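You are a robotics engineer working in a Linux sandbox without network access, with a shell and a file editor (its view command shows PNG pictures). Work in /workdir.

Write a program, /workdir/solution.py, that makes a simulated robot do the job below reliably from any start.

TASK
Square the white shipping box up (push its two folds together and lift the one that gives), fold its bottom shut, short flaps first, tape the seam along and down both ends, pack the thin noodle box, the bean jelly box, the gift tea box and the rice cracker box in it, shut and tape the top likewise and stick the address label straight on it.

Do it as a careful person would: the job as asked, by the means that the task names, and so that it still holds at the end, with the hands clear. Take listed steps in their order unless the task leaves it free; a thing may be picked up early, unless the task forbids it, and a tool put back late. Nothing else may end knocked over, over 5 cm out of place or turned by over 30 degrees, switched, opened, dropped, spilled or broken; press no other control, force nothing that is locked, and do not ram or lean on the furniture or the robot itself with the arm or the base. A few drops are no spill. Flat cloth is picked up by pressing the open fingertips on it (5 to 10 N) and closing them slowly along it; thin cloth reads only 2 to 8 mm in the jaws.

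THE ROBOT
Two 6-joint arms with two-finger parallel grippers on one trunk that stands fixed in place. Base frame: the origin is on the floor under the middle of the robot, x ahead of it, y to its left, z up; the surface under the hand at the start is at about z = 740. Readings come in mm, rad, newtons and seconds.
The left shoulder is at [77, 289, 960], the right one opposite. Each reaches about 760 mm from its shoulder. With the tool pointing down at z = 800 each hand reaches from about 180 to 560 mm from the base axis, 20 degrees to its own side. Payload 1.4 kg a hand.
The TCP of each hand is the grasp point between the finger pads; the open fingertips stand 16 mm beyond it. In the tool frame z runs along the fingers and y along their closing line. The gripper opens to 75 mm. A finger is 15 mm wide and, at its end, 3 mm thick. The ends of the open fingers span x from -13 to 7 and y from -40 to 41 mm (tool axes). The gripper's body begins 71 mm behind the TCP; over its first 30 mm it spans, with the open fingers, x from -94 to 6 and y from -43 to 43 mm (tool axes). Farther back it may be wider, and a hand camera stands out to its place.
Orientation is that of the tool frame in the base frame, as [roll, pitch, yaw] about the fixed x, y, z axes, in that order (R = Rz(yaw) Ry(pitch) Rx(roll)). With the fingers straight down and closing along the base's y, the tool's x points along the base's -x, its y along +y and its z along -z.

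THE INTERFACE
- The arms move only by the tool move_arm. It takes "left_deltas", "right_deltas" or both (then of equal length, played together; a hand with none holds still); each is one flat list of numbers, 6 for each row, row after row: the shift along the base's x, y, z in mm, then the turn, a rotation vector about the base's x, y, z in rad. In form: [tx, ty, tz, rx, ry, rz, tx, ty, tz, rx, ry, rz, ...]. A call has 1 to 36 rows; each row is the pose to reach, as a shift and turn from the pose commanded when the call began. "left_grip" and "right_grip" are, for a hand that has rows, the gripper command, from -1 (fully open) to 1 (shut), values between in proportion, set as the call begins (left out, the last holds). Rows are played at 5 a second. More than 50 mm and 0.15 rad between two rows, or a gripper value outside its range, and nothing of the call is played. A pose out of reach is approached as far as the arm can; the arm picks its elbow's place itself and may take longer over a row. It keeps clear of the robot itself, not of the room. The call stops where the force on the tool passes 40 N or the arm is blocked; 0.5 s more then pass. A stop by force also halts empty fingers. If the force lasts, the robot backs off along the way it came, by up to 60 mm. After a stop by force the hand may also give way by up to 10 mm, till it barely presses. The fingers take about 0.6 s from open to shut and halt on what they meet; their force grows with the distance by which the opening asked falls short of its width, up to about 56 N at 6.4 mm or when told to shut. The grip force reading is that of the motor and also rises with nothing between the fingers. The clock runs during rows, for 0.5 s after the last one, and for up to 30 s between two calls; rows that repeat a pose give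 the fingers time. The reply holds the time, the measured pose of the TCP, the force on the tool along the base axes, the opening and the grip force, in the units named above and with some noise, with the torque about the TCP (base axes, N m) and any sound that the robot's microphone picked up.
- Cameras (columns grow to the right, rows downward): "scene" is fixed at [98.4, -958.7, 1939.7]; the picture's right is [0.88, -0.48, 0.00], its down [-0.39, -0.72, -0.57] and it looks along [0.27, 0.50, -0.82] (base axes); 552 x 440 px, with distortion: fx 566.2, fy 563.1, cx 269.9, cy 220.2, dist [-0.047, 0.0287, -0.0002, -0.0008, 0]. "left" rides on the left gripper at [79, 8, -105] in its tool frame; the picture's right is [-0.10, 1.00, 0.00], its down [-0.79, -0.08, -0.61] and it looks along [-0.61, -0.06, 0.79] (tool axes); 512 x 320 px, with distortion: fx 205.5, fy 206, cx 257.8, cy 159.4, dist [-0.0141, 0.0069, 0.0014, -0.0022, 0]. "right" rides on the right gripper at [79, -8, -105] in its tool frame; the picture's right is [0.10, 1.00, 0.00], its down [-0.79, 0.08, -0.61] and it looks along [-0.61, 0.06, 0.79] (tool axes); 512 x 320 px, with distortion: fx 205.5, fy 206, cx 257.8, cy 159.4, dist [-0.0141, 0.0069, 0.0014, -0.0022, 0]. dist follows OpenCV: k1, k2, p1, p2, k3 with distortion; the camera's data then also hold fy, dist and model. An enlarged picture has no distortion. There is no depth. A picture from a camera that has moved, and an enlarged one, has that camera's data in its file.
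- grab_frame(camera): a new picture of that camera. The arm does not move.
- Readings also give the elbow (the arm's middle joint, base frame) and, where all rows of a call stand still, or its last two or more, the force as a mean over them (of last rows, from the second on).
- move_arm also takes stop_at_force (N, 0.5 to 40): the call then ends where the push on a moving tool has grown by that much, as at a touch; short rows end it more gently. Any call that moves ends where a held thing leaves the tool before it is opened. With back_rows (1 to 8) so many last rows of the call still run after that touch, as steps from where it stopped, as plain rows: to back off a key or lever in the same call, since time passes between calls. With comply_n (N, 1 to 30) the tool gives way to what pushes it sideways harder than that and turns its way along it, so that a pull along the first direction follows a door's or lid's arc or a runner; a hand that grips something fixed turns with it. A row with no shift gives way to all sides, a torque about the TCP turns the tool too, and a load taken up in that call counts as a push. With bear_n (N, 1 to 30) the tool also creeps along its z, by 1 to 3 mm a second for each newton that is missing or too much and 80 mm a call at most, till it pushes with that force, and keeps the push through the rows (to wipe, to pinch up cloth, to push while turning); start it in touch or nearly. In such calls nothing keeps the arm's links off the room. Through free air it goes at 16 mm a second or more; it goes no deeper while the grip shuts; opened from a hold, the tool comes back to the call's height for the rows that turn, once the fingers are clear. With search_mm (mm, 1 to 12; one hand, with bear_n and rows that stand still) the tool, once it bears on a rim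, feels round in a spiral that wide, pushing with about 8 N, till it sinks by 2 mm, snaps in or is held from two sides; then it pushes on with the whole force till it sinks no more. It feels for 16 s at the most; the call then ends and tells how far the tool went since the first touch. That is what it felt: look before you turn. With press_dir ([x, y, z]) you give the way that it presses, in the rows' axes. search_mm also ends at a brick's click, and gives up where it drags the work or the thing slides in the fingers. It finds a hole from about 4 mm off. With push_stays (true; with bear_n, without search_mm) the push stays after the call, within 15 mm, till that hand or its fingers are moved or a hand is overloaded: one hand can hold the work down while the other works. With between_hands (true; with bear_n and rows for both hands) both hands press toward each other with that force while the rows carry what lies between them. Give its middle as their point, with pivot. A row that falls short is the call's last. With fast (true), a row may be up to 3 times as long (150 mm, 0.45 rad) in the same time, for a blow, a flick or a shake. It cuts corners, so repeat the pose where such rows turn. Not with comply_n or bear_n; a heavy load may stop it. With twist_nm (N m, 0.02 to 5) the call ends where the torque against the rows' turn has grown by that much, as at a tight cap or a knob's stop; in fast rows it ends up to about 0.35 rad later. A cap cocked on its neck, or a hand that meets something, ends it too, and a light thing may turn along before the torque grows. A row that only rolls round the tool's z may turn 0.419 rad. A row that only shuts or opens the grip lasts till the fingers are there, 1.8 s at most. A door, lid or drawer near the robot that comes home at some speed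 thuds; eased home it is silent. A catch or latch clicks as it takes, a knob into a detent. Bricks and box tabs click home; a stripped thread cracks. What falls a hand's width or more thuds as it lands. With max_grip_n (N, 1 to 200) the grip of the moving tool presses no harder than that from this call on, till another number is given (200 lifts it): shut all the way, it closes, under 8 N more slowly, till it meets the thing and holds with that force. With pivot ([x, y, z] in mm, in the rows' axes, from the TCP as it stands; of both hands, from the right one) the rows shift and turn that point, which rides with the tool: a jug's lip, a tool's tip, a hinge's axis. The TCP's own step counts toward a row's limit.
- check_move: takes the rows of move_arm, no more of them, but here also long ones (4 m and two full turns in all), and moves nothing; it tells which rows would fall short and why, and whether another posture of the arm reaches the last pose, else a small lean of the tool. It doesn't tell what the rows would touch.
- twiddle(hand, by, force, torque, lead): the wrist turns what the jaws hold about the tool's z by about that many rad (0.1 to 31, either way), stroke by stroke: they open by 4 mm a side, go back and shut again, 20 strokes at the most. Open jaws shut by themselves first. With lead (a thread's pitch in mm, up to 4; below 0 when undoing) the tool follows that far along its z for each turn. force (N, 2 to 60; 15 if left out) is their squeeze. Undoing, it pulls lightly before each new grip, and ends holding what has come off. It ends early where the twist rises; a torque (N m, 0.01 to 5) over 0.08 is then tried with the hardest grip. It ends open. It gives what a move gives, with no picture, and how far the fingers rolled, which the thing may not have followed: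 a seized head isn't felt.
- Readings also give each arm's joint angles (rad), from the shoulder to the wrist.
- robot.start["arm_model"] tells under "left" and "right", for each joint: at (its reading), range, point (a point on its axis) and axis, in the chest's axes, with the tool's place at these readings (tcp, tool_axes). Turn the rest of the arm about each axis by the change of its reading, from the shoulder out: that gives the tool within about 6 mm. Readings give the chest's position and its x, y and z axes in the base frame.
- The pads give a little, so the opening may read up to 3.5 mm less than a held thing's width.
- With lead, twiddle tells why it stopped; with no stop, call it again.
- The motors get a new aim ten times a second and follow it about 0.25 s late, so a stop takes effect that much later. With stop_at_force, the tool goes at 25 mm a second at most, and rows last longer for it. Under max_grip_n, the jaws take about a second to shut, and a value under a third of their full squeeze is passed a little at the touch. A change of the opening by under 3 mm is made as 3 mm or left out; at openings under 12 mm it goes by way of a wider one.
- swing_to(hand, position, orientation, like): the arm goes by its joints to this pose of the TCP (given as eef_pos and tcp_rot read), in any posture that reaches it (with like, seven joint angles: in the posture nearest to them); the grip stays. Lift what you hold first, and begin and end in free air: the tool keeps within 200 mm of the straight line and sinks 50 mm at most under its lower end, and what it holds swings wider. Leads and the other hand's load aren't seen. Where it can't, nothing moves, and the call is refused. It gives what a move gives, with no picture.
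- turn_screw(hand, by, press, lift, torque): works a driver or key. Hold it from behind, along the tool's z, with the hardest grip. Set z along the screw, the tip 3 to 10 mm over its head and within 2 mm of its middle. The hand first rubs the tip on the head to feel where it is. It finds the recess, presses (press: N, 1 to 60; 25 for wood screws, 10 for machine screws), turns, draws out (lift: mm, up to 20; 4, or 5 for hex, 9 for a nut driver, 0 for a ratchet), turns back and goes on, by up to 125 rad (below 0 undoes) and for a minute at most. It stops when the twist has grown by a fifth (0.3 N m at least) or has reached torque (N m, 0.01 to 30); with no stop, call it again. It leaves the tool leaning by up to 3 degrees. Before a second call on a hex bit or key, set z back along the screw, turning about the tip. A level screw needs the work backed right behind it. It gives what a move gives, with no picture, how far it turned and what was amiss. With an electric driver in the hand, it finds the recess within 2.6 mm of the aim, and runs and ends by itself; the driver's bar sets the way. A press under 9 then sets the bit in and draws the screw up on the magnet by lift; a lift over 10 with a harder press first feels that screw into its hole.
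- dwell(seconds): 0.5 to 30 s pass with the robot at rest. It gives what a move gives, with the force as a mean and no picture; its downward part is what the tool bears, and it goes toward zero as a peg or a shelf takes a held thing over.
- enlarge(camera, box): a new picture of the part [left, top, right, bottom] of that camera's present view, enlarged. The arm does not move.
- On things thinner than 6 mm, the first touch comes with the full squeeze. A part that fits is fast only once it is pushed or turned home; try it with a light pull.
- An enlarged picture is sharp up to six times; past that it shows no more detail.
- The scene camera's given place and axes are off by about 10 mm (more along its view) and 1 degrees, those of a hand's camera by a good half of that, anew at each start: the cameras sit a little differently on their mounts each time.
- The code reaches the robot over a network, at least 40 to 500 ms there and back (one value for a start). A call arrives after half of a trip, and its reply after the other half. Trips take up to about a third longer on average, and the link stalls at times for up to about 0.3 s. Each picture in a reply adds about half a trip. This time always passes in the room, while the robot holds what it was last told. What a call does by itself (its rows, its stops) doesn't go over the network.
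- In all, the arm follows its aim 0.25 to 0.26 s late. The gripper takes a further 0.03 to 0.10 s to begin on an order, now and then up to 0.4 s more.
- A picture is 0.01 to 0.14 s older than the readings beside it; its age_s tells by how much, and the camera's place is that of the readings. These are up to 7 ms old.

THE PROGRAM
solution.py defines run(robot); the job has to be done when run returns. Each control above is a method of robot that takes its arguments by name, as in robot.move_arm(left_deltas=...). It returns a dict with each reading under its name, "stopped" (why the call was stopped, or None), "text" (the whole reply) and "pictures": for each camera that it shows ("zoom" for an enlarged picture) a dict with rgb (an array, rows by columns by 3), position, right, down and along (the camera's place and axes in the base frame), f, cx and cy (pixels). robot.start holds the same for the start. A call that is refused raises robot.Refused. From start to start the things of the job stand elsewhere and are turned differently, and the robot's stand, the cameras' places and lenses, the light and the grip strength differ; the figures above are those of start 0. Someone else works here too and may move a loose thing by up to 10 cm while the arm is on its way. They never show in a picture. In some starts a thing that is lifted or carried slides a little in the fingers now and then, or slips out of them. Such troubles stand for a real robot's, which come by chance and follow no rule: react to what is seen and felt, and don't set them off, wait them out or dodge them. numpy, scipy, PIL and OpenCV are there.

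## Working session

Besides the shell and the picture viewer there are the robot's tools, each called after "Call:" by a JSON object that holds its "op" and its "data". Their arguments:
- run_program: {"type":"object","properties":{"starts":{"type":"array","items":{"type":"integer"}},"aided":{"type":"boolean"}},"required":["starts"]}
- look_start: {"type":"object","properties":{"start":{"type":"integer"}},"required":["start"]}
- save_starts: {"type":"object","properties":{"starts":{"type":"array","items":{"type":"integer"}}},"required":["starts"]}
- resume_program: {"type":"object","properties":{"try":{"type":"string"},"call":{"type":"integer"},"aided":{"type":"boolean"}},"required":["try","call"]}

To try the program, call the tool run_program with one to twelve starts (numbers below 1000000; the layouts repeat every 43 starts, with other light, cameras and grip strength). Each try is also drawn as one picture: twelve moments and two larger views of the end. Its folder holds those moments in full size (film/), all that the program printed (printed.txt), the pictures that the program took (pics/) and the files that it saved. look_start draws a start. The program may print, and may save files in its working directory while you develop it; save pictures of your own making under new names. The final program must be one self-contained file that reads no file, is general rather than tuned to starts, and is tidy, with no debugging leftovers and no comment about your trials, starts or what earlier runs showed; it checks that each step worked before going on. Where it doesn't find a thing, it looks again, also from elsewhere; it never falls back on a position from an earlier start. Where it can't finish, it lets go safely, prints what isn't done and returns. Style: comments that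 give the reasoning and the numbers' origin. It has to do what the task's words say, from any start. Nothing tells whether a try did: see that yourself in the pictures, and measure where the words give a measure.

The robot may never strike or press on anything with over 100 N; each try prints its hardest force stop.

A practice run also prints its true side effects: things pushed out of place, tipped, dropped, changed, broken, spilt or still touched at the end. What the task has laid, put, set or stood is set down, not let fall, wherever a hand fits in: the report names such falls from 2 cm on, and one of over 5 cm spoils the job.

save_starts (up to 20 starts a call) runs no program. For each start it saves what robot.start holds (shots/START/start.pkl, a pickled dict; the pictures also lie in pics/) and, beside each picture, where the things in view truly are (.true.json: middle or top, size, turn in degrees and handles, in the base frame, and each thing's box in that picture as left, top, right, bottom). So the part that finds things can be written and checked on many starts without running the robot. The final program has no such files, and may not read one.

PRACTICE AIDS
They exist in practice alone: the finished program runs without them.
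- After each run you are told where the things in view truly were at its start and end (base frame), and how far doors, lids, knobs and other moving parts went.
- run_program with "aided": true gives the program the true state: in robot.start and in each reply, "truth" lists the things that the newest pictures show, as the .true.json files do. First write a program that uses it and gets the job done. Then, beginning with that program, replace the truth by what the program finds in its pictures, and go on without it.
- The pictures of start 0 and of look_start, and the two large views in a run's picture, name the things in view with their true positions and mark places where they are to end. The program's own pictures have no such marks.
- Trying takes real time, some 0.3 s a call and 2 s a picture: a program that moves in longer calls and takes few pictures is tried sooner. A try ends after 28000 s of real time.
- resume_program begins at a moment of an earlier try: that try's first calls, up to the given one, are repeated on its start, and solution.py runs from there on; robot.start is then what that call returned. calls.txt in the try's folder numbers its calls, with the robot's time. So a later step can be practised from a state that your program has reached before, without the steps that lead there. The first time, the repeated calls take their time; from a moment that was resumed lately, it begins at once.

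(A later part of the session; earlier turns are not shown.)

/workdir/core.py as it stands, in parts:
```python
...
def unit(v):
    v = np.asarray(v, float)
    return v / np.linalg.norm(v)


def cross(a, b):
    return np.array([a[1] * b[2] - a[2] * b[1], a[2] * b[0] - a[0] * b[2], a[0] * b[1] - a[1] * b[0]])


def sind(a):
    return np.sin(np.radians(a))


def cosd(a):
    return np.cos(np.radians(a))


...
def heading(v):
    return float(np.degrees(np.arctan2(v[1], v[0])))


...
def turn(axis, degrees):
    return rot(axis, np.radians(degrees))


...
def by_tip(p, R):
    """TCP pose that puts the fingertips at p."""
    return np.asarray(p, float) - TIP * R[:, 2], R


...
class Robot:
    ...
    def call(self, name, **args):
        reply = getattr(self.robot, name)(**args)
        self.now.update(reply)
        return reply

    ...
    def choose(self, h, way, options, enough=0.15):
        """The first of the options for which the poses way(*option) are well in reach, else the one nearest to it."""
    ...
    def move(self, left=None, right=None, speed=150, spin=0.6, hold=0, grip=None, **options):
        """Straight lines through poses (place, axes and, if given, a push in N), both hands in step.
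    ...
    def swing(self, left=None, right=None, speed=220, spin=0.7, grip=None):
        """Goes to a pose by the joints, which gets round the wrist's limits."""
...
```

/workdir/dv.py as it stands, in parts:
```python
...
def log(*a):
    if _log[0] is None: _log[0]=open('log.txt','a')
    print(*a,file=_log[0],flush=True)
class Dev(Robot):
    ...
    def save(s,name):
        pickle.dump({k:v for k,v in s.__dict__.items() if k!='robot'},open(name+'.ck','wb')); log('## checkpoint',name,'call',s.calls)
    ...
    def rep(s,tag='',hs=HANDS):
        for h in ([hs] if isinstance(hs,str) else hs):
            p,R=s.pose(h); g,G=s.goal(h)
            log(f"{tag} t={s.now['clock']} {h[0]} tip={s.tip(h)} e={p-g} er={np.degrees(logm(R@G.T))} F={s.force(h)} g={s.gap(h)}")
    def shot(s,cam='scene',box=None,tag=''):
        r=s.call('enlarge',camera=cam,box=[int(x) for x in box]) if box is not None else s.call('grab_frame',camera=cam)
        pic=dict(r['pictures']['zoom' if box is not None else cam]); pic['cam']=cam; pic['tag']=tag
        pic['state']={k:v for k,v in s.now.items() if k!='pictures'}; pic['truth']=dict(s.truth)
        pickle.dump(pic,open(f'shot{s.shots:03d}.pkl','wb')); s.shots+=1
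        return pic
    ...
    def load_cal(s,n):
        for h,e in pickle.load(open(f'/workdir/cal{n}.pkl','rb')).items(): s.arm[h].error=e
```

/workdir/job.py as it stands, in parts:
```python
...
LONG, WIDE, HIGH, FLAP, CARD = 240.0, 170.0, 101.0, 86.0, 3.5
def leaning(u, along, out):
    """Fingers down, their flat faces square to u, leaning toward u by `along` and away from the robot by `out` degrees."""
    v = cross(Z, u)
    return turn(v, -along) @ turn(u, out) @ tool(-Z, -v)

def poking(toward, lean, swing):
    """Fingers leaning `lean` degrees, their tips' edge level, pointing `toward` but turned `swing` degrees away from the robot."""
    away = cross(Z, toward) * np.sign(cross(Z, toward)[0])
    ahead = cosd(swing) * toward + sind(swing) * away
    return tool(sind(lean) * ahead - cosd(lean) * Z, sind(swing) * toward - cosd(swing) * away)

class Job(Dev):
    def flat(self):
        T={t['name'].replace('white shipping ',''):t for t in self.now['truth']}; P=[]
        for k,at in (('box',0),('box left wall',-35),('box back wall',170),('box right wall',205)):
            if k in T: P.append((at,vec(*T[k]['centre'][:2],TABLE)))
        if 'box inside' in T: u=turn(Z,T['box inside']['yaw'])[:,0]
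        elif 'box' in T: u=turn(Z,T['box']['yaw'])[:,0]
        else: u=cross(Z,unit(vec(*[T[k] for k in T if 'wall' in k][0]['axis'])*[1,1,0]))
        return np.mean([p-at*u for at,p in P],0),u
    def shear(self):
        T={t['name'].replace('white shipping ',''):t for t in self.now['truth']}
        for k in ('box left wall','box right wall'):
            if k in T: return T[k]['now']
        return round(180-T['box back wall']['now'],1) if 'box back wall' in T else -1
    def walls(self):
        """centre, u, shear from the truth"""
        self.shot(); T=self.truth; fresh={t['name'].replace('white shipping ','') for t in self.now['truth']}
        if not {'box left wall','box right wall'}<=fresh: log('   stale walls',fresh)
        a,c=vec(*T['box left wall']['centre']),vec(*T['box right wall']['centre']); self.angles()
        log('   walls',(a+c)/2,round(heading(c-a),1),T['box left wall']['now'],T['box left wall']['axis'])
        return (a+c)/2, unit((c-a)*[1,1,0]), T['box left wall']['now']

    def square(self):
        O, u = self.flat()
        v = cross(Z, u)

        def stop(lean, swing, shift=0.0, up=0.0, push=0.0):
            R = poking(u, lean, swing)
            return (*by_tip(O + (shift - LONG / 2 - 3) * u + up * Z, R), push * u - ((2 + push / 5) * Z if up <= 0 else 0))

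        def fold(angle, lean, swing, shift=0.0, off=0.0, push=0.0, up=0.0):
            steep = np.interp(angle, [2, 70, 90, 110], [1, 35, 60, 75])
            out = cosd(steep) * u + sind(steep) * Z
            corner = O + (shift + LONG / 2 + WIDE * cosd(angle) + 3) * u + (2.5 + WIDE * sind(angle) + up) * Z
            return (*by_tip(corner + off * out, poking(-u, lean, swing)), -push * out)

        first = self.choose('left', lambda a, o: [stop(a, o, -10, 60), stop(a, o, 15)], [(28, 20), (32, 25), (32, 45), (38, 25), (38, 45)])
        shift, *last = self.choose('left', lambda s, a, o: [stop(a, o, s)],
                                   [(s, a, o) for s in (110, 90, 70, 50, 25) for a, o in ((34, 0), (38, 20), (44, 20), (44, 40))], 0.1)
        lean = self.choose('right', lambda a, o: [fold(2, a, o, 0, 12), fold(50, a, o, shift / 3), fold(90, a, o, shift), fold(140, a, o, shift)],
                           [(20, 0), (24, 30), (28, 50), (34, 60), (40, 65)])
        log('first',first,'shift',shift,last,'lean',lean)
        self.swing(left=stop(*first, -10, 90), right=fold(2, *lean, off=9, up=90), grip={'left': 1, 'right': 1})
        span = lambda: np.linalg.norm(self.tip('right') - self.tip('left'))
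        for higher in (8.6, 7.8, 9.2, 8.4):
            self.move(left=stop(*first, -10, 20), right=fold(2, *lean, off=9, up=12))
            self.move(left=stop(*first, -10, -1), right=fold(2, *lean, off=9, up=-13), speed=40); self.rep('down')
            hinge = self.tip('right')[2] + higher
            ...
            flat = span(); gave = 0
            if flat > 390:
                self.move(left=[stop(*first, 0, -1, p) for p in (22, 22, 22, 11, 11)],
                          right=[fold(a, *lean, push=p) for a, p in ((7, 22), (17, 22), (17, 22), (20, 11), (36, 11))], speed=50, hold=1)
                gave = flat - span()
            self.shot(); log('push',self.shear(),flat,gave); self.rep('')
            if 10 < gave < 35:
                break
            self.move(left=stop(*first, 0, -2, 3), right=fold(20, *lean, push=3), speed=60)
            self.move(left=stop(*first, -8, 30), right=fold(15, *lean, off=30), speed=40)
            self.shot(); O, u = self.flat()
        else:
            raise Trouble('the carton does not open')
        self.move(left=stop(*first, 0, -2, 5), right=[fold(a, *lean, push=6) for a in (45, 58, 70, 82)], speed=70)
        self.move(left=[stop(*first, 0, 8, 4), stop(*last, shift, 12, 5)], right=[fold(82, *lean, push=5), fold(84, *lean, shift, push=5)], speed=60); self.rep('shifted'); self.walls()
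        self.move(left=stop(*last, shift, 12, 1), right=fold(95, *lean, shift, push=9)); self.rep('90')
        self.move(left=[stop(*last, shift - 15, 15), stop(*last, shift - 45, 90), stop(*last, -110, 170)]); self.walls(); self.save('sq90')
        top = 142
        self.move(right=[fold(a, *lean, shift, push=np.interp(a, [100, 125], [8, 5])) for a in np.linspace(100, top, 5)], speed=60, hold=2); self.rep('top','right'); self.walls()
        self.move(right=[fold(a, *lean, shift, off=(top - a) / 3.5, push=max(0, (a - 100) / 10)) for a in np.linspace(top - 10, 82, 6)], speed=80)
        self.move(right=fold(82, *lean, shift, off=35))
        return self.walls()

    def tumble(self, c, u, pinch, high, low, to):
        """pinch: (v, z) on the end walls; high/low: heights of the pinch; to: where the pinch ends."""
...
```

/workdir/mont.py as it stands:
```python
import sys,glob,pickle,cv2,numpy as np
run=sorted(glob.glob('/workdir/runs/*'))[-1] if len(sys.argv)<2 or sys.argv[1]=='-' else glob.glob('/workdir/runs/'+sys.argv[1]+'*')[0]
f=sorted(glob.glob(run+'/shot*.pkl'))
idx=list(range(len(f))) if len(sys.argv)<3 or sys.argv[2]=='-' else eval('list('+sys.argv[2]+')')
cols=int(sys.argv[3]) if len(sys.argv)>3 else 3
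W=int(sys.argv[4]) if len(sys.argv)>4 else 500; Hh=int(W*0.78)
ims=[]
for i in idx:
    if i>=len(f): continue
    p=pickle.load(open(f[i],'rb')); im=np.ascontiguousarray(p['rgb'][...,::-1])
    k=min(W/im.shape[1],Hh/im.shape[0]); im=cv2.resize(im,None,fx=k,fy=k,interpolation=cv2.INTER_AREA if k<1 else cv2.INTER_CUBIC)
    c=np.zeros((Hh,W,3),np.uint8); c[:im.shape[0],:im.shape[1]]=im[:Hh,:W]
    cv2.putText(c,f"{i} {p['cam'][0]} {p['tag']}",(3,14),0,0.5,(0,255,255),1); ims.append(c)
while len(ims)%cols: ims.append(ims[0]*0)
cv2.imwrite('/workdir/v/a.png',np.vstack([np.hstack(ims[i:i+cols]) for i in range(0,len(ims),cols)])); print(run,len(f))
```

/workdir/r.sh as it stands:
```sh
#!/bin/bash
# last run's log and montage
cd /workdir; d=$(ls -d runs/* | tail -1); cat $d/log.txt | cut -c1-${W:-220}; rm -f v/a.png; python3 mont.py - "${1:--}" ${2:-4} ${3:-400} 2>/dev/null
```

```bash
cd /workdir && ./r.sh
```

```text
first (28, 20) shift 110 [38, 20] lean (20, 0)
down t=5.3 l tip=[432.8 -75.7 750.7] e=[ 5.  -4.  11.5] er=[-1.2 -1.1 -0. ] F=[ 0.8 -0.5  4.7] g=0.0
down t=5.3 r tip=[ 361.1 -503.1  740.9] e=[ 1.5 -2.1  5.4] er=[-0.5 -0.2 -0.1] F=[-1.8  1.4  4.2] g=0.0
hinge 749.5261824766131 3 -0.49761535758511855 3.278179050179119
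touch t=11.1 l tip=[430.  -91.  745.5] e=[6.  4.1 6.5] er=[-0.1 -0.6  0.5] F=[-2.2  4.1  3. ] g=0.0
touch t=11.1 r tip=[ 358.7 -499.   750.1] e=[-1.2 -1.1 -1.7] er=[-0.2  0.1  0.2] F=[-0.1 -1.  -1. ] g=0.0
push 2.0 404.85996910631934 97.8017187051442
 t=19.6 l tip=[ 403.  -129.6  750.1] e=[-21.4 -41.7  10.2] er=[-6.9  0.5 -4.3] F=[ 1.3 -1.4 -0.7] g=0.0
 t=19.6 r tip=[ 362.5 -419.1  843.9] e=[-2.2 43.3  0.3] er=[10.   2.2 -1.1] F=[ 1.4 -1.9 -0.4] g=0.0
down t=27.3 l tip=[445.5 -59.6 758.8] e=[  3.9 -10.2  19.4] er=[-3.  -1.4 -0.5] F=[-4.   3.6  8.4] g=0.0
down t=27.3 r tip=[ 357.7 -477.1  740.3] e=[-0.5 -1.5  4.7] er=[-0.1  0.2  0.2] F=[-1.7  1.6  3.5] g=0.0
hinge 748.1187560571485 1 0.41474114398045003 1.7562289442049628
touch t=31.2 l tip=[444.7 -68.7 751.3] e=[ 7.7  3.5 12.3] er=[-0.1 -0.7  1.3] F=[-4.2  4.4  7.8] g=0.0
touch t=31.2 r tip=[ 357.4 -475.   747.9] e=[-1.3 -2.4 -2.5] er=[ 0.1  0.4 -0. ] F=[-0.2 -1.5 -1.4] g=0.0
push 2.0 358.21171905970704 0
 t=34.1 l tip=[444.4 -74.  752.8] e=[  5.5 -10.3  13.6] er=[-1.2 -0.9  1.7] F=[0.4 9.  8.2] g=0.0
 t=34.1 r tip=[ 353.2 -420.2  764.6] e=[-5.5 48.2  6. ] er=[10.6  2.6 -0.9] F=[ 1.  -1.6 -0.5] g=0.0
down t=41.4 l tip=[446.4 -47.9 758.3] e=[  4.3 -11.5  18.9] er=[-3.  -1.5 -0.7] F=[-7.4  2.3  8.2] g=0.0
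down t=41.4 r tip=[ 367.9 -465.6  740.7] e=[ 1.6 -1.7  5.1] er=[-0.2  0.  -0. ] F=[-0.4  0.6  2.8] g=0.0
hinge 749.9353055124877 7 -0.5368232300984346 3.2116986149859716
touch t=50.8 l tip=[447.1 -53.1 756. ] e=[ 9.   6.1 17. ] er=[ 0.1 -0.7  1.8] F=[-6.3  7.5  8.6] g=0.0
touch t=50.8 r tip=[ 364.8 -461.4  750.5] e=[-1.8 -0.5 -1.7] er=[0.1 0.5 0. ] F=[ 0.4 -1.1 -1.2] g=0.0
push 2.0 361.5569968258663 0
 t=53.7 l tip=[447.6 -58.3 757.2] e=[ 7.8 -7.6 18. ] er=[-1.2 -1.2  2.4] F=[-0.5  9.5  8.7] g=0.0
 t=53.7 r tip=[ 361.2 -409.2  765.6] e=[-5.4 47.5  7.1] er=[10.5  2.2 -0.7] F=[ 1.1 -2.  -0.4] g=0.0
down t=61.2 l tip=[445.7 -43.6 760.9] e=[  3.  -11.4  21.4] er=[-3.3 -1.2 -0.7] F=[-0.8 -0.2  7.2] g=0.0
down t=61.2 r tip=[ 367.8 -461.9  740.7] e=[ 0.8 -2.3  5.1] er=[-0.2 -0.3  0.3] F=[-0.1 -1.6  3. ] g=0.0
hinge 749.0674010477932 3 0.026304659554284626 3.346251688213101
touch t=67.0 l tip=[448.2 -50.9 755.3] e=[ 9.5  4.1 16.2] er=[-0.4 -1.   1.4] F=[-4.8  5.8  8.5] g=0.0
touch t=67.0 r tip=[ 366.1 -458.4  749. ] e=[-1.3 -1.8 -2.9] er=[0.1 0.2 0.2] F=[ 2.  -1.  -1.4] g=0.0
push 2.0 361.23231368330863 0
 t=69.9 l tip=[447.5 -56.  756.8] e=[ 7.1 -9.6 17.6] er=[-1.3 -1.2  1.8] F=[-0.4 10.   9. ] g=0.0
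 t=69.9 r tip=[ 360.9 -406.6  765.5] e=[-6.4 45.8  7. ] er=[10.5  2.5 -1.3] F=[-3.9  2.   1.5] g=0.0
/workdir/runs/031_start0 8
```

```bash
cd /workdir
sed -i 's/\[(28, 20), (32, 25), (32, 45), (38, 25), (38, 45)\]/[(26, 0), (32, 25), (32, 45), (38, 25), (38, 45)]/' job.py
python3 - <<'E'
s=open('/workdir/job.py').read()
s=s.replace("    def square(self):\n        O, u = self.flat()\n",'''    def slide(self, to, yaw):
        O, u = self.flat()
        at = lambda O, u, up, push: (*by_tip(O + 85 * u + (13 + up) * Z, leaning(u, 0, 0) @ turn(Z, 90)), -push * Z)
        u2 = turn(Z, yaw)[:, 0]
        self.swing(right=at(O, u, 70, 0), grip={'right': -1})
        self.move(right=[at(O, u, 10, 0), at(O, u, -2, 6), at(to, u2, -2, 6), at(to, u2, 0, 0), at(to, u2, 60, 0)], speed=60)
        self.shot(); log('slid', self.flat()[0] - to, heading(self.flat()[1]) - yaw)

    def square(self):
        O, u = self.flat()
''')
i=s.index("        self.move(left=[stop(*first, 0, 8, 4)"); j=s.index("        top = 142")
s=s[:i]+'''        shift = 0
        self.move(left=stop(*first, 0, -1, 1), right=fold(93, *lean, push=9)); self.rep('90')
        self.move(left=[stop(*first, -12, 15), stop(*first, -45, 90), stop(*first, -160, 170)]); self.walls(); self.save('sq90')
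'''+s[j:]
s=s.replace("first = self.choose('left', lambda a, o: [stop(a, o, -10, 60), stop(a, o, 15)], [(26, 0), (32, 25), (32, 45), (38, 25), (38, 45)])","first = self.choose('left', lambda a, o: [stop(a, o, -10, 60), stop(a, o, 15)], [(30, 0), (32, 25), (32, 45), (38, 25), (38, 45)])")
i=s.index("        shift, *last = self.choose("); j=s.index("        lean = self.choose('right'")
s=s[:i]+"        shift, last = 0, 0\n"+s[j:]
open('/workdir/job.py','w').write(s)
E
cat > solution.py <<'E'
import sys; sys.path.insert(0,'/workdir')
from job import *
def run(robot):
    b=Job(robot); b.load_cal(0)
    b.slide(vec(370,-250,740),-90); b.save('slid')
    c,u,a=b.square(); b.save('squared')
    if a<70: return
    v=cross(Z,u)
    b.tumble(c,u,(-33,35),183,168,c-33*v); b.save('up')
E
```

```text
(no output)
```

Call:
{"op": "run_program", "data": {"starts": [0], "aided": true}}

```text
start 0: the program ran to its end; ended at 62 s after 35 calls; force stops 0; side effects: gift carton back is still touched; picture: runs/032_start0/film.png
truly, at the start (base frame, mm): white shipping box middle [407.0, -203.0, 742.0], turned -99.0 degrees; thin noodle box middle [559.0, 148.0, 754.0], turned -15.0 degrees; white shipping box inside top [363.0, -196.0, 828.0], turned -99.0 degrees; bean jelly box middle [393.0, -26.0, 755.0], turned -8.0 degrees; gift tea box middle [407.0, 55.0, 760.0], turned -1.0 degrees; rice cracker box middle [396.0, 154.0, 760.0], turned -90.0 degrees; address label middle [597.0, -10.0, 815.0], turned -67.0 degrees; white shipping box left bottom flap middle [324.0, -154.0, 749.0], turned to 0.0 degrees (shut 90.0, open 0.0); white shipping box front bottom flap middle [315.0, -188.0, 742.0], turned to 0.0 degrees (shut 90.0, open 0.0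); white shipping box left wall middle [413.0, -168.0, 749.0], turned to 2.0 degrees (shut 90.0, open 0.0); white shipping box back bottom flap middle [287.0, -355.0, 752.0], turned to 0.0 degrees (shut 90.0, open 0.0); white shipping box back wall middle [380.0, -371.0, 752.0], turned to 178.0 degrees (shut 90.0, open 0.0); white shipping box left top flap middle [502.0, -183.0, 749.0], turned to 0.0 degrees (shut 90.0, open 0.0); white shipping box front top flap middle [500.0, -218.0, 742.0], turned to 0.0 degrees (shut 90.0, open 0.0); white shipping box right bottom flap middle [285.0, -391.0, 745.0], turned to -0.0 degrees (shut 90.0, open 0.0); white shipping box right wall middle [374.0, -405.0, 745.0], turned to 2.0 degrees (shut 90.0, open 0.0)
truly, at the end (base frame, mm): white shipping box middle [393.0, -192.0, 742.0], turned -101.0 degrees; thin noodle box middle [559.0, 148.0, 754.0], turned -15.0 degrees; white shipping box inside top [349.0, -183.0, 829.0], turned -101.0 degrees; bean jelly box middle [393.0, -26.0, 755.0], turned -8.0 degrees; gift tea box middle [407.0, 55.0, 760.0], turned -1.0 degrees; rice cracker box middle [396.0, 154.0, 760.0], turned -90.0 degrees; address label middle [597.0, -10.0, 815.0], turned -67.0 degrees; white shipping box left wall middle [415.0, -81.0, 828.0], turned to 83.8 degrees (shut 90.0, open 0.0); white shipping box left bottom flap middle [327.0, -64.0, 828.0], turned to -0.0 degrees (shut 90.0, open 0.0); white shipping box right wall middle [368.0, -321.0, 828.0], turned to 83.8 degrees (shut 90.0, open 0.0); white shipping box back wall middle [390.0, -210.0, 914.0], turned to 96.2 degrees (shut 90.0, open 0.0); white shipping box back bottom flap middle [298.0, -192.0, 914.0], turned to 0.1 degrees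 (shut 90.0, open 0.0); white shipping box right bottom flap middle [280.0, -303.0, 828.0], turned to 0.0 degrees (shut 90.0, open 0.0); white shipping box right top flap middle [456.0, -338.0, 828.0], turned to -0.0 degrees (shut 90.0, open 0.0); white shipping box left top flap middle [503.0, -100.0, 828.0], turned to 1.2 degrees (shut 90.0, open 0.0); white shipping box back top flap middle [482.0, -228.0, 914.0], turned to 0.1 degrees (shut 90.0, open 0.0)
truly, parts that move: white shipping box left bottom flap turns from 90 (shut) to 0 (open) degrees: 0 at the start, 0 to 0 on the way, -0 at the end; white shipping box front bottom flap turns from 90 (shut) to 0 (open) degrees: 0 at the start, 0 to 0 on the way, 0 at the end; white shipping box left wall turns from 90 (shut) to 0 (open) degrees: 2 at the start, 2 to 135 on the way, 83.8 at the end; white shipping box back bottom flap turns from 90 (shut) to 0 (open) degrees: 0 at the start, 0 to 0.1 on the way, 0.1 at the end; white shipping box back wall turns from 90 (shut) to 0 (open) degrees: 178 at the start, 45 to 178 on the way, 96.2 at the end; white shipping box left top flap turns from 90 (shut) to 0 (open) degrees: 0 at the start, 0 to 4.2 on the way, 1.2 at the end; white shipping box front top flap turns from 90 (shut) to 0 (open) degrees: 0 at the start, 0 to 0 on the way, 0 at the end; white shipping box right bottom flap turns from 90 (shut) to 0 (open) degrees: -0 at the start, -0 to -0 on the way, 0 at the end
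```

```bash
cd /workdir && ./r.sh
```

```text
slid [21.2 28.2  0. ] -5.0
## checkpoint slid call 3
first (30, 0) shift 0 0 lean (20, 0)
down t=14.7 l tip=[401.4 -85.7 740. ] e=[-1.2  3.3  1.2] er=[0.9 0.2 0.1] F=[-2.8  2.1  3.1] g=0.0
down t=14.7 r tip=[ 365.5 -523.6  740.9] e=[ 0.7 -1.1  5.4] er=[-0.4 -0.  -0.3] F=[-5.4  5.6  4. ] g=0.0
hinge 749.5327647625052 1 0.09795058958377467 4.545269486579718
touch t=18.6 l tip=[402.  -98.4 739.7] e=[ 1.6 14.3  1. ] er=[2.1 1.  1. ] F=[-7.3  8.8  4.5] g=0.0
touch t=18.6 r tip=[ 363.6 -520.2  750.1] e=[-1.3 -0.7 -3. ] er=[-0.1  0.4 -0.1] F=[ 0.3 -1.3 -1. ] g=0.0
push 34.5 405.1847058768686 16.568921120515768
 t=27.0 l tip=[ 398.7 -110.1  740.3] e=[-2.6 -5.8  1.3] er=[-0.3 -0.4 -0.6] F=[3.9 6.2 4.3] g=0.0
 t=27.0 r tip=[ 366.8 -484.4  839.8] e=[-0.9  1.8 -2.7] er=[0.3 0.8 0.3] F=[  0.6 -10.5   2. ] g=0.0
90 t=32.2 l tip=[ 401.  -107.2  741.1] e=[-0.3 -2.9  2. ] er=[-0.6 -0.3 -0.3] F=[ 1.5 -0.2  1.6] g=0.0
90 t=32.2 r tip=[ 380.7 -332.9  912.2] e=[ 0.   7.  -0.4] er=[ 2.3  0.2 -0.1] F=[ 0.6 -2.4  6.7] g=0.0
   ang  backB=0 backT=0 backW=84 leftB=0 leftT=1 leftW=96 rightB=-0 rightT=-0 rightW=96 ('box', [391.0, -230.0, 742.0], -95.0, 0)
   walls [ 392. -221.  828.] -95.2 96.1 [-1.0, 0.09, 0.0]
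## checkpoint sq90 call 17
top t=39.7 r tip=[ 388.9 -226.1  864.6] e=[ -2.6 -10.2  17.4] er=[-0.   0.7 -0.9] F=[ 2.8 -7.5 15.6] g=0.0
   ang  backB=0 backT=0 backW=45 frontB=0 frontT=0 leftW=135 rightB=-0 rightT=-0 rightW=135 ('box', [392.0, -227.0, 742.0], -95.0, 0)
   walls [ 397.  -167.   803.5] -95.2 135.0 [-1.0, 0.09, 0.0]
   ang  backB=0 backT=0 backW=100 leftB=0 leftT=1 leftW=80 rightB=-0 rightT=-0 rightW=80 ('box', [392.0, -227.0, 742.0], -95.0, 0)
   walls [ 390.5 -242.5  827.5] -94.9 79.6 [-1.0, 0.09, 0.0]
## checkpoint squared call 22
lean {'left': (38, 0), 'right': (38, 15)}
touch t=50.6 l tip=[ 370.5 -114.3  773.8] e=[ 3.   9.5 -1. ] er=[1.1 0.3 0.5] F=[-2.6  5.7  1.8] g=0.0
touch t=50.6 r tip=[ 347.6 -361.9  772.7] e=[ 0.  -6.5 -2.2] er=[-1.   0.  -0.2] F=[-1.6  0.2  1.6] g=0.0
pinch t=51.7 l tip=[ 370.4 -116.6  774.8] e=[ 2.3  1.4 -0.2] er=[ 0.2 -0.2  0.5] F=[ 4.5  2.2 -0.9] g=0.0
pinch t=51.7 r tip=[ 346.7 -362.7  773.2] e=[-0.3 -1.5 -1.7] er=[-0.7  0.  -0.1] F=[ 0.  -3.8  0.5] g=0.0
   ang  backB=0 backW=117 frontB=0 leftB=0 leftT=1 leftW=63 rightB=0 rightT=-0 rightW=63 ('box', [389.0, -228.0, 771.0], -97.0, 14)
   walls [ 386.5 -245.   856. ] -97.1 63.4 [-0.99, 0.12, 0.0]
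top t=56.6 l tip=[ 366.3 -129.3  925.2] e=[ -1.8 -10.7   1.9] er=[-2.3 -1.  -1.1] F=[-1.6  1.  -1.7] g=0.0
top t=56.6 r tip=[ 340.7 -349.6  924.2] e=[-5.9 10.9  0.9] er=[2.8 1.7 0.3] F=[ 0.8 -0.8 -0.9] g=0.0
   ang  backB=0 backT=0 backW=105 leftB=-0 leftT=1 leftW=75 rightB=0 rightT=-0 rightW=75 ('box', [393.0, -192.0, 742.0], -101.0, 0)
   walls [ 388.5 -214.5  825.5] -101.1 74.6 [-0.98, 0.19, 0.0]
   ang  backB=0 backT=0 backW=105 leftB=-0 leftT=1 leftW=75 rightB=0 rightT=-0 rightW=75 ('box', [393.0, -192.0, 742.0], -101.0, 0)
   walls [ 388.5 -214.5  825.5] -101.1 74.6 [-0.98, 0.19, 0.0]
   ang  backB=0 backT=0 backW=96 leftB=-0 leftT=1 leftW=84 rightB=0 rightT=-0 rightW=84 ('box', [393.0, -192.0, 742.0], -101.0, 0)
   walls [ 391.5 -201.   828. ] -101.1 83.8 [-0.98, 0.19, 0.0]
## checkpoint up call 35
/workdir/runs/032_start0 9
```

```bash
cd /workdir && python3 - <<'E'
s=open('/workdir/job.py').read()
i=s.index("    def slide("); j=s.index("    def square(")
s=s[:i]+'''    def slide(self, to, yaw):
        for _ in range(3):
            O, u = self.flat()
            if np.linalg.norm(O - to) < 8 and abs(heading(u) - yaw) < 3:
                break
            at = lambda O, u, up, push: (*by_tip(O + 85 * u + (13 + up) * Z, leaning(u, 0, 0) @ turn(Z, 90)), push)
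            u2 = turn(Z, yaw)[:, 0]
            drag = 2.5 * unit(to - O)
            self.swing(right=at(O, u, 70, 0)[:2], grip={'right': -1})
            self.move(right=[at(O, u, 10, 0 * Z), at(O, u, -2, -4 * Z)], speed=60); self.rep('pressed','right')
            self.move(right=[at(O, u, -2, drag - 4 * Z), at(to, u2, -2, drag - 4 * Z)], speed=60); self.rep('dragged','right'); self.shot(); log('slid', self.flat()[0] - O, to - O, heading(self.flat()[1]) - yaw)
            self.move(right=[at(to, u2, 0, 0 * Z), at(to, u2, 60, 0 * Z)], speed=60)
            self.shot(); log('slid', self.flat()[0] - to, heading(self.flat()[1]) - yaw)

'''+s[j:]
s=s.replace("top = 142","top = 144").replace("push=4)","push=7)")
s=s.replace("self.move(left=stop(*first, 0, -2, 3), right=fold(20, *lean, push=3)","self.move(left=stop(*first, 0, -2, 3), right=fold(20, *lean, push=3)")
open('/workdir/job.py','w').write(s)
E
grep -n "push=7" job.py | cut -c1-150; cat > solution.py <<'E'
import sys; sys.path.insert(0,'/workdir')
from job import *
def run(robot):
    b=Job(robot); b.load_cal(0)
    b.slide(vec(360,-255,740),-90); b.save('slid')
    c,u,a=b.square(); b.save('squared')
    if a<70: return
    v=cross(Z,u)
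    b.tumble(c,u,(-33,35),183,168,c-33*v); b.save('up')
E
```

```text
128:        self.move(**both(mid, push=7)); self.rep('pinch')
130:        self.move(**both(mid + (top - mid) * 0.5, push=7), speed=70); self.walls()
131:        self.move(**both(top, push=7), speed=60, hold=3); self.rep('top'); self.walls()
132:        self.move(**both(end, push=7), speed=30); self.walls()
```

Call:
{"op": "run_program", "data": {"starts": [0], "aided": true}}

```text
start 0: the program ran to its end; ended at 81 s after 50 calls; force stops 0; side effects: gift carton back is still touched; picture: runs/033_start0/film.png
truly, at the start (base frame, mm): white shipping box middle [407.0, -203.0, 742.0], turned -99.0 degrees; thin noodle box middle [559.0, 148.0, 754.0], turned -15.0 degrees; white shipping box inside top [363.0, -196.0, 828.0], turned -99.0 degrees; bean jelly box middle [393.0, -26.0, 755.0], turned -8.0 degrees; gift tea box middle [407.0, 55.0, 760.0], turned -1.0 degrees; rice cracker box middle [396.0, 154.0, 760.0], turned -90.0 degrees; address label middle [597.0, -10.0, 815.0], turned -67.0 degrees; white shipping box left bottom flap middle [324.0, -154.0, 749.0], turned to 0.0 degrees (shut 90.0, open 0.0); white shipping box front bottom flap middle [315.0, -188.0, 742.0], turned to 0.0 degrees (shut 90.0, open 0.0); white shipping box left wall middle [413.0, -168.0, 749.0], turned to 2.0 degrees (shut 90.0, open 0.0); white shipping box back bottom flap middle [287.0, -355.0, 752.0], turned to 0.0 degrees (shut 90.0, open 0.0); white shipping box back wall middle [380.0, -371.0, 752.0], turned to 178.0 degrees (shut 90.0, open 0.0); white shipping box left top flap middle [502.0, -183.0, 749.0], turned to 0.0 degrees (shut 90.0, open 0.0);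 white shipping box front top flap middle [500.0, -218.0, 742.0], turned to 0.0 degrees (shut 90.0, open 0.0); white shipping box right bottom flap middle [285.0, -391.0, 745.0], turned to -0.0 degrees (shut 90.0, open 0.0); white shipping box right wall middle [374.0, -405.0, 745.0], turned to 2.0 degrees (shut 90.0, open 0.0)
truly, at the end (base frame, mm): white shipping box middle [384.0, -194.0, 742.0], turned -101.0 degrees; thin noodle box middle [559.0, 148.0, 754.0], turned -15.0 degrees; white shipping box inside top [340.0, -185.0, 829.0], turned -101.0 degrees; bean jelly box middle [393.0, -26.0, 755.0], turned -8.0 degrees; gift tea box middle [407.0, 55.0, 760.0], turned -1.0 degrees; rice cracker box middle [396.0, 154.0, 760.0], turned -90.0 degrees; address label middle [597.0, -10.0, 815.0], turned -67.0 degrees; white shipping box left wall middle [405.0, -89.0, 828.0], turned to 80.0 degrees (shut 90.0, open 0.0); white shipping box left bottom flap middle [317.0, -72.0, 828.0], turned to -0.0 degrees (shut 90.0, open 0.0); white shipping box back wall middle [378.0, -223.0, 913.0], turned to 100.0 degrees (shut 90.0, open 0.0); white shipping box back bottom flap middle [286.0, -205.0, 913.0], turned to 0.1 degrees (shut 90.0, open 0.0); white shipping box right wall middle [357.0, -328.0, 827.0], turned to 80.0 degrees (shut 90.0, open 0.0); white shipping box right bottom flap middle [269.0, -310.0, 827.0], turned to 0.0 degrees (shut 90.0, open 0.0); white shipping box left top flap middle [493.0, -108.0, 828.0], turned to 1.2 degrees (shut 90.0, open 0.0); white shipping box right top flap middle [445.0, -346.0, 827.0], turned to -0.0 degrees (shut 90.0, open 0.0); white shipping box back top flap middle [470.0, -241.0, 913.0], turned to 0.1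 degrees (shut 90.0, open 0.0)
truly, parts that move: white shipping box left bottom flap turns from 90 (shut) to 0 (open) degrees: 0 at the start, 0 to 0 on the way, -0 at the end; white shipping box front bottom flap turns from 90 (shut) to 0 (open) degrees: 0 at the start, 0 to 0 on the way, 0 at the end; white shipping box left wall turns from 90 (shut) to 0 (open) degrees: 2 at the start, 2 to 135 on the way, 80 at the end; white shipping box back bottom flap turns from 90 (shut) to 0 (open) degrees: 0 at the start, 0 to 0.1 on the way, 0.1 at the end; white shipping box back wall turns from 90 (shut) to 0 (open) degrees: 178 at the start, 45 to 178 on the way, 100 at the end; white shipping box left top flap turns from 90 (shut) to 0 (open) degrees: 0 at the start, 0 to 4.2 on the way, 1.2 at the end; white shipping box front top flap turns from 90 (shut) to 0 (open) degrees: 0 at the start, 0 to 0 on the way, 0 at the end; white shipping box right bottom flap turns from 90 (shut) to 0 (open) degrees: -0 at the start, -0 to -0 on the way, 0 at the end
```

```bash
cd /workdir && ./r.sh
```

```text
pressed t=5.6 r tip=[ 389.8 -286.9  752.8] e=[-3.3 -0.1  1.8] er=[-0.3  0.5  0.1] F=[-0.3  0.   6.7] g=74.9
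dragged t=7.9 r tip=[ 361.5 -334.   752.3] e=[1.6 5.6 1.3] er=[ 1.3 -0.1 -0.5] F=[3.4 1.6 4.1] g=74.9
slid [-20.9 -27.3   0. ] [-46.8 -52.2   0. ] -7.0
slid [25.4 23.9  0. ] -7.0
pressed t=14.7 r tip=[ 370.6 -316.8  752.6] e=[-3.9 -1.3  1.6] er=[-0.1  0.8 -0.1] F=[-2.6 -0.7  7.2] g=74.9
dragged t=16.4 r tip=[ 359.6 -335.5  752. ] e=[-0.3  4.1  1. ] er=[ 1.2  0.  -0.3] F=[3.4 1.2 5. ] g=74.9
slid [-7.5 -9.1  0. ] [-25.4 -23.9   0. ] -6.000000000000014
slid [17.6 14.3  0. ] -6.000000000000014
pressed t=23.2 r tip=[ 364.9 -325.1  752.5] e=[-3.5 -0.   1.5] er=[ 0.1  0.6 -0. ] F=[-1.1  0.3  6.6] g=74.9
dragged t=24.7 r tip=[ 357.8 -337.4  752.5] e=[-2.   2.3  1.5] er=[0.8 0.2 0.2] F=[-2.1  2.7  4.1] g=74.9
slid [-3.  -4.2  0. ] [-17.6 -14.3   0. ] -6.000000000000014
slid [14.6 10.   0. ] -6.000000000000014
## checkpoint slid call 18
first (30, 0) shift 0 0 lean (20, 0)
down t=33.4 l tip=[ 385.4 -108.8  739.5] e=[-3.   3.6  0.7] er=[1.  0.3 0.1] F=[-8.7  8.2  4.9] g=0.0
down t=33.4 r tip=[ 343.6 -547.4  741.3] e=[ 0.6 -2.2  5.7] er=[-0.4 -0.3 -0. ] F=[0.1 0.6 3.3] g=0.0
hinge 749.8531178508287 1 -0.19305878122384001 4.1512918621457855
touch t=37.5 l tip=[ 384.5 -128.5  739.6] e=[-1.3  7.6  0.8] er=[1.7 0.3 0.3] F=[-7.7  8.8  7.4] g=0.0
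touch t=37.5 r tip=[ 341.9 -542.6  749.9] e=[-1.4 -0.5 -2.9] er=[0.  0.2 0.2] F=[ 0.5  0.3 -0.7] g=0.0
push 34.4 405.88434012735155 16.963193115133663
 t=45.9 l tip=[ 384.3 -131.5  741.1] e=[-2.6 -4.   2.2] er=[ 0.2 -0.4 -0.5] F=[-0.6 10.1  3.1] g=0.0
 t=45.9 r tip=[ 345.5 -505.8  839.5] e=[-1.  3. -3.] er=[0.6 0.6 0.4] F=[  1.8 -10.5   2.3] g=0.0
90 t=51.0 l tip=[ 385.5 -128.4  740.2] e=[-1.4 -0.9  1.2] er=[ 0.1  0.1 -0.1] F=[-4.7  4.4  2.1] g=0.0
90 t=51.0 r tip=[ 361.  -355.9  912.3] e=[-1.   6.8 -0.2] er=[ 2.3  0.5 -0.3] F=[ 2.6 -3.4  8.8] g=0.0
   ang  backB=0 backT=0 backW=85 leftB=0 leftT=1 leftW=95 rightB=-0 rightT=-0 rightW=95 ('box', [375.0, -251.0, 742.0], -95.0, 0)
   walls [ 375.5 -243.5  828.5] -95.4 95.3 [-1.0, 0.09, 0.0]
## checkpoint sq90 call 32
top t=58.7 r tip=[ 372.  -244.8  863.8] e=[-3.3 -9.2 21.4] er=[-0.3  0.9 -0.7] F=[ 0.9 -7.4 17.6] g=0.0
   ang  backB=0 backT=0 backW=45 frontB=0 frontT=0 leftW=135 rightB=-0 rightT=-0 rightW=135 ('box', [376.0, -246.0, 742.0], -95.0, 0)
   walls [ 381.5 -186.   803.5] -95.4 135.0 [-1.0, 0.09, 0.0]
   ang  backB=0 backT=0 backW=100 leftB=0 leftT=1 leftW=80 rightB=-0 rightT=-0 rightW=80 ('box', [376.0, -246.0, 742.0], -95.0, 0)
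   walls [ 374.5 -261.   827.5] -95.4 79.9 [-1.0, 0.09, 0.0]
## checkpoint squared call 37
lean {'left': (38, 0), 'right': (38, 15)}
touch t=69.5 l tip=[ 357.1 -132.6  773.7] e=[ 4.5  9.5 -1. ] er=[1.1 0.3 0.8] F=[-2.7  5.4  0.3] g=0.0
touch t=69.5 r tip=[ 332.2 -380.4  772.4] e=[ 1.5 -6.9 -2.5] er=[-1.  -0.4 -0.4] F=[ 0.8 -2.9  0.4] g=0.0
pinch t=71.0 l tip=[ 355.7 -136.5  775.6] e=[ 2.5 -0.1  0.6] er=[ 0.1 -0.4  0.1] F=[ 4.1  5.2 -0.6] g=0.0
pinch t=71.0 r tip=[ 330.6 -380.3  773.3] e=[ 0.6 -1.  -1.6] er=[-0.5 -0.2  0.1] F=[ 0.1 -6.   0. ] g=0.0
   ang  backB=0 backW=128 frontB=0 leftB=0 leftT=1 leftW=52 rightB=0 rightT=-0 rightW=52 ('box', [373.0, -239.0, 782.0], -99.0, 20)
   walls [ 369.5 -265.   864.5] -98.7 52.0 [-0.99, 0.15, 0.0]
top t=76.1 l tip=[ 345.8 -155.4  927.9] e=[ -7.2 -18.3   4.3] er=[-3.8 -0.7 -1.8] F=[ 0.3  0.9 -1.1] g=0.0
top t=76.1 r tip=[ 322.4 -357.   927.5] e=[-7.1 21.1  3.7] er=[5.5 2.6 0. ] F=[-0.9 -0.6 -1.9] g=0.0
   ang  backB=0 backT=0 backW=107 leftB=-0 leftT=1 leftW=73 rightB=0 rightT=-0 rightW=73 ('box', [384.0, -194.0, 742.0], -101.0, 0)
   walls [ 379.  -218.5  824.5] -101.4 72.7 [-0.98, 0.2, 0.0]
   ang  backB=0 backT=0 backW=107 leftB=-0 leftT=1 leftW=73 rightB=0 rightT=-0 rightW=73 ('box', [384.0, -194.0, 742.0], -101.0, 0)
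   walls [ 379.  -218.5  824.5] -101.4 72.7 [-0.98, 0.2, 0.0]
   ang  backB=0 backT=0 backW=100 leftB=-0 leftT=1 leftW=80 rightB=0 rightT=-0 rightW=80 ('box', [384.0, -194.0, 742.0], -101.0, 0)
   walls [ 381.  -208.5  827.5] -101.4 80.0 [-0.98, 0.2, 0.0]
## checkpoint up call 50
/workdir/runs/033_start0 14
```

```bash
cd /workdir && python3 mont.py - "[9,10,11]" 3 552
```

```text
/workdir/runs/033_start0 14
```

View /workdir/v/a.png

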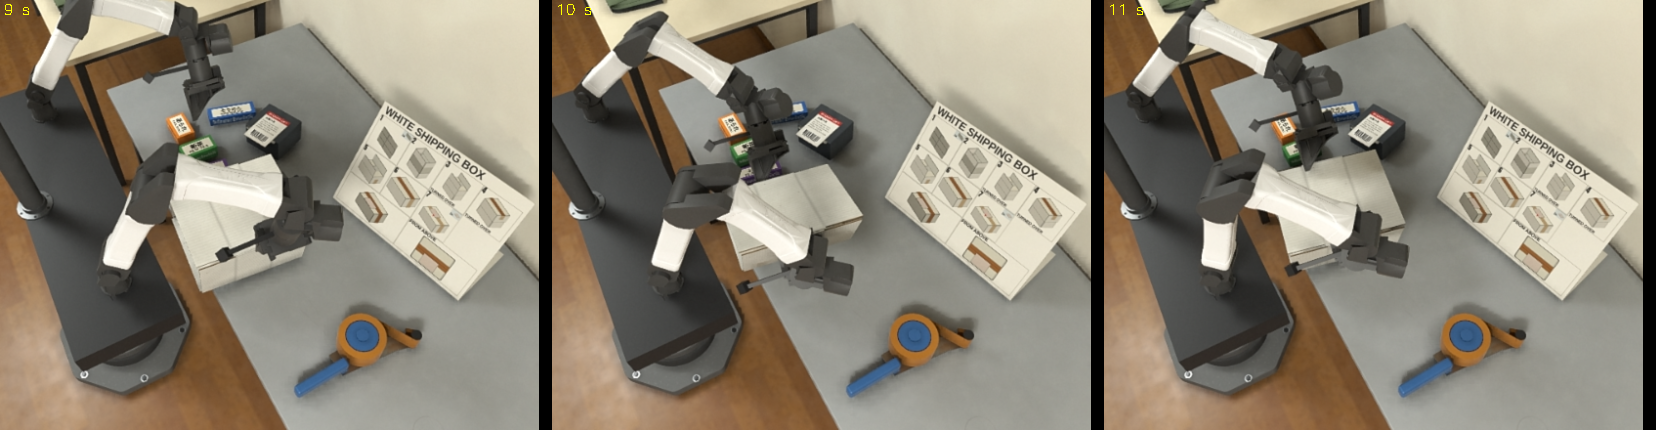

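```bash
cd /workdir
cat > solution.py <<'E'
import sys; sys.path.insert(0,'/workdir')
from job import *
def run(robot):
    b=Job(robot,'/workdir/runs/033_start0/sq90.ck')
    u=turn(Z,-95.4)[:,0]; v=cross(Z,u); O=vec(375,-251,740)
    def fold(angle, off=0.0, push=0.0):
        steep = np.interp(angle, [2, 70, 90, 110], [1, 35, 60, 75]); out = cosd(steep) * u + sind(steep) * Z
        corner = O + (LONG / 2 + WIDE * cosd(angle) + 3) * u + (2.5 + WIDE * sind(angle)) * Z
        return (*by_tip(corner + off * out, poking(-u, 20, 0)), -push * out)
    b.move(right=[fold(a,push=7) for a in (105,120,134)],speed=60)
    b.call('dwell',seconds=25); b.shot(); log('held',b.shear())
    b.move(right=[fold(a,push=p) for a,p in ((120,4),(105,2),(92,0))]+[fold(85,off=25)],speed=60)
    for k in range(3):
        b.shot(); log('free',b.now['clock'],b.shear()); b.call('dwell',seconds=4)
    c,u,a=b.walls(); v=cross(Z,u); O=b.flat()[0]; O=vec(*b.truth['box']['centre'][:2],740)
    side={'left':-1,'right':1}
    def at(h,z,off=0,push=0,up=0,th=90):
        R=poking(-side[h]*u,38,0 if h=='left' else 20)
        return (*by_tip(O-33*v+(z+up)*Z+(side[h]*(LONG/2+4+off)+z*cosd(th))*u,R),-side[h]*push*u)
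    both=lambda **k: dict(left=at('left',25,**k),right=at('right',45,**k))
    b.swing(**{h:p[:2] for h,p in both(off=50,up=150,th=a).items()})
    b.move(**both(off=15,th=a)); b.move(**both(off=-6,th=a),speed=30); b.move(**both(push=6))
    def rep(tag):
        b.shot(); t=b.truth['box']; log(tag,b.now['clock'],b.shear(),t['centre'],t['tilt'],b.tip('left'),b.tip('right'))
    for k in range(3):
        rep('pinch'); b.call('dwell',seconds=2)
    for up in (15,40,75,110,148):
        b.move(**both(push=6,up=up),speed=60); rep(up)
    b.call('dwell',seconds=3); rep('hang')
E
```

```text
(no output)
```

Call:
{"op": "resume_program", "data": {"try": "033_start0", "call": 32, "aided": true}}

```text
start 0: the program ran to its end; ended at 131 s after 33 calls; force stops 0; side effects: gift carton right is still touched; gift carton back is still touched; gift carton left is still touched; picture: runs/034_start0/film.png
truly, at the start (base frame, mm): white shipping box middle [407.0, -203.0, 742.0], turned -99.0 degrees; thin noodle box middle [559.0, 148.0, 754.0], turned -15.0 degrees; white shipping box inside top [363.0, -196.0, 828.0], turned -99.0 degrees; bean jelly box middle [393.0, -26.0, 755.0], turned -8.0 degrees; gift tea box middle [407.0, 55.0, 760.0], turned -1.0 degrees; rice cracker box middle [396.0, 154.0, 760.0], turned -90.0 degrees; address label middle [597.0, -10.0, 815.0], turned -67.0 degrees; white shipping box left bottom flap middle [324.0, -154.0, 749.0], turned to 0.0 degrees (shut 90.0, open 0.0); white shipping box front bottom flap middle [315.0, -188.0, 742.0], turned to 0.0 degrees (shut 90.0, open 0.0); white shipping box left wall middle [413.0, -168.0, 749.0], turned to 2.0 degrees (shut 90.0, open 0.0); white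 shipping box back bottom flap middle [287.0, -355.0, 752.0], turned to 0.0 degrees (shut 90.0, open 0.0); white shipping box back wall middle [380.0, -371.0, 752.0], turned to 178.0 degrees (shut 90.0, open 0.0); white shipping box left top flap middle [502.0, -183.0, 749.0], turned to 0.0 degrees (shut 90.0, open 0.0); white shipping box front top flap middle [500.0, -218.0, 742.0], turned to 0.0 degrees (shut 90.0, open 0.0); white shipping box right bottom flap middle [285.0, -391.0, 745.0], turned to -0.0 degrees (shut 90.0, open 0.0); white shipping box right wall middle [374.0, -405.0, 745.0], turned to 2.0 degrees (shut 90.0, open 0.0)
truly, at the end (base frame, mm): white shipping box middle [357.0, -268.0, 799.0], turned -99.0 degrees; thin noodle box middle [559.0, 148.0, 754.0], turned -15.0 degrees; bean jelly box middle [393.0, -26.0, 755.0], turned -8.0 degrees; gift tea box middle [407.0, 55.0, 760.0], turned -1.0 degrees; rice cracker box middle [396.0, 154.0, 760.0], turned -90.0 degrees; address label middle [597.0, -10.0, 815.0], turned -67.0 degrees; white shipping box left wall middle [388.0, -142.0, 922.0], turned to 118.1 degrees (shut 90.0, open 0.0); white shipping box left bottom flap middle [299.0, -133.0, 935.0], turned to -0.0 degrees (shut 90.0, open 0.0); white shipping box right bottom flap middle [265.0, -361.0, 858.0], turned to 0.0 degrees (shut 90.0, open 0.0); white shipping box right wall middle [353.0, -370.0, 846.0], turned to 118.1 degrees (shut 90.0, open 0.0); white shipping box left top flap middle [476.0, -152.0, 909.0], turned to 1.2 degrees (shut 90.0, open 0.0); white shipping box back wall middle [384.0, -245.0, 969.0], turned to 61.9 degrees (shut 90.0, open 0.0); white shipping box back bottom flap middle [292.0, -235.0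, 982.0], turned to 0.0 degrees (shut 90.0, open 0.0); white shipping box right top flap middle [442.0, -379.0, 832.0], turned to 0.0 degrees (shut 90.0, open 0.0); white shipping box back top flap middle [477.0, -254.0, 955.0], turned to 0.0 degrees (shut 90.0, open 0.0); white shipping box front bottom flap middle [265.0, -258.0, 813.0], turned to 0.2 degrees (shut 90.0, open 0.0)
truly, parts that move: white shipping box left bottom flap turns from 90 (shut) to 0 (open) degrees: 0 at the start, 0 to 0 on the way, -0 at the end; white shipping box front bottom flap turns from 90 (shut) to 0 (open) degrees: 0 at the start, 0 to 0.2 on the way, 0.2 at the end; white shipping box left wall turns from 90 (shut) to 0 (open) degrees: 2 at the start, 2 to 135 on the way, 118.1 at the end; white shipping box back bottom flap turns from 90 (shut) to 0 (open) degrees: 0 at the start, 0 to 0 on the way, 0 at the end; white shipping box back wall turns from 90 (shut) to 0 (open) degrees: 178 at the start, 45 to 178 on the way, 61.9 at the end; white shipping box left top flap turns from 90 (shut) to 0 (open) degrees: 0 at the start, 0 to 4.2 on the way, 1.2 at the end; white shipping box front top flap turns from 90 (shut) to 0 (open) degrees: 0 at the start, 0 to 0 on the way, 0 at the end; white shipping box right bottom flap turns from 90 (shut) to 0 (open) degrees: -0 at the start, -0 to -0 on the way, 0 at the end
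```

```bash
cd /workdir && ./r.sh
```

```text
held 135.0
free 87.7 93.7
free 92.7 93.7
free 97.7 93.7
   ang  backB=0 backT=0 backW=86 leftB=-0 leftT=1 leftW=94 rightB=-0 rightT=-0 rightW=94 ('box', [375.0, -251.0, 742.0], -95.0, 0)
   walls [ 375.5 -245.5  828.5] -95.4 93.7 [-1.0, 0.09, 0.0]
pinch 109.3 102.8 [374.0, -255.0, 742.0] 0 [ 353.  -125.3  762.9] [ 329.8 -365.9  786.9]
pinch 112.4 102.8 [374.0, -255.0, 742.0] 0 [ 353.  -125.2  762.8] [ 329.6 -366.4  786.9]
pinch 115.4 102.8 [374.0, -255.0, 742.0] 0 [ 353.  -125.2  762.8] [ 329.6 -366.4  786.9]
15 119.5 106.8 [373.0, -256.0, 749.0] 3 [ 354.8 -125.7  776. ] [ 325.5 -362.8  800.5]
40 121.2 115.2 [372.0, -261.0, 763.0] 10 [ 355.4 -132.1  805.8] [ 321.2 -357.8  826.2]
75 122.8 118.8 [371.0, -263.0, 777.0] 17 [ 351.4 -136.9  841.6] [ 322.  -354.5  863.1]
110 124.4 119.2 [370.0, -264.0, 784.0] 21 [ 351.2 -137.6  877.2] [ 323.3 -354.8  900.6]
148 126.2 118.1 [357.0, -268.0, 799.0] 21 [ 351.5 -138.4  913.5] [ 325.3 -355.3  936.5]
hang 130.3 118.1 [357.0, -268.0, 799.0] 21 [ 350.6 -138.9  913.5] [ 325.7 -355.5  936.3]
/workdir/runs/034_start0 14
```

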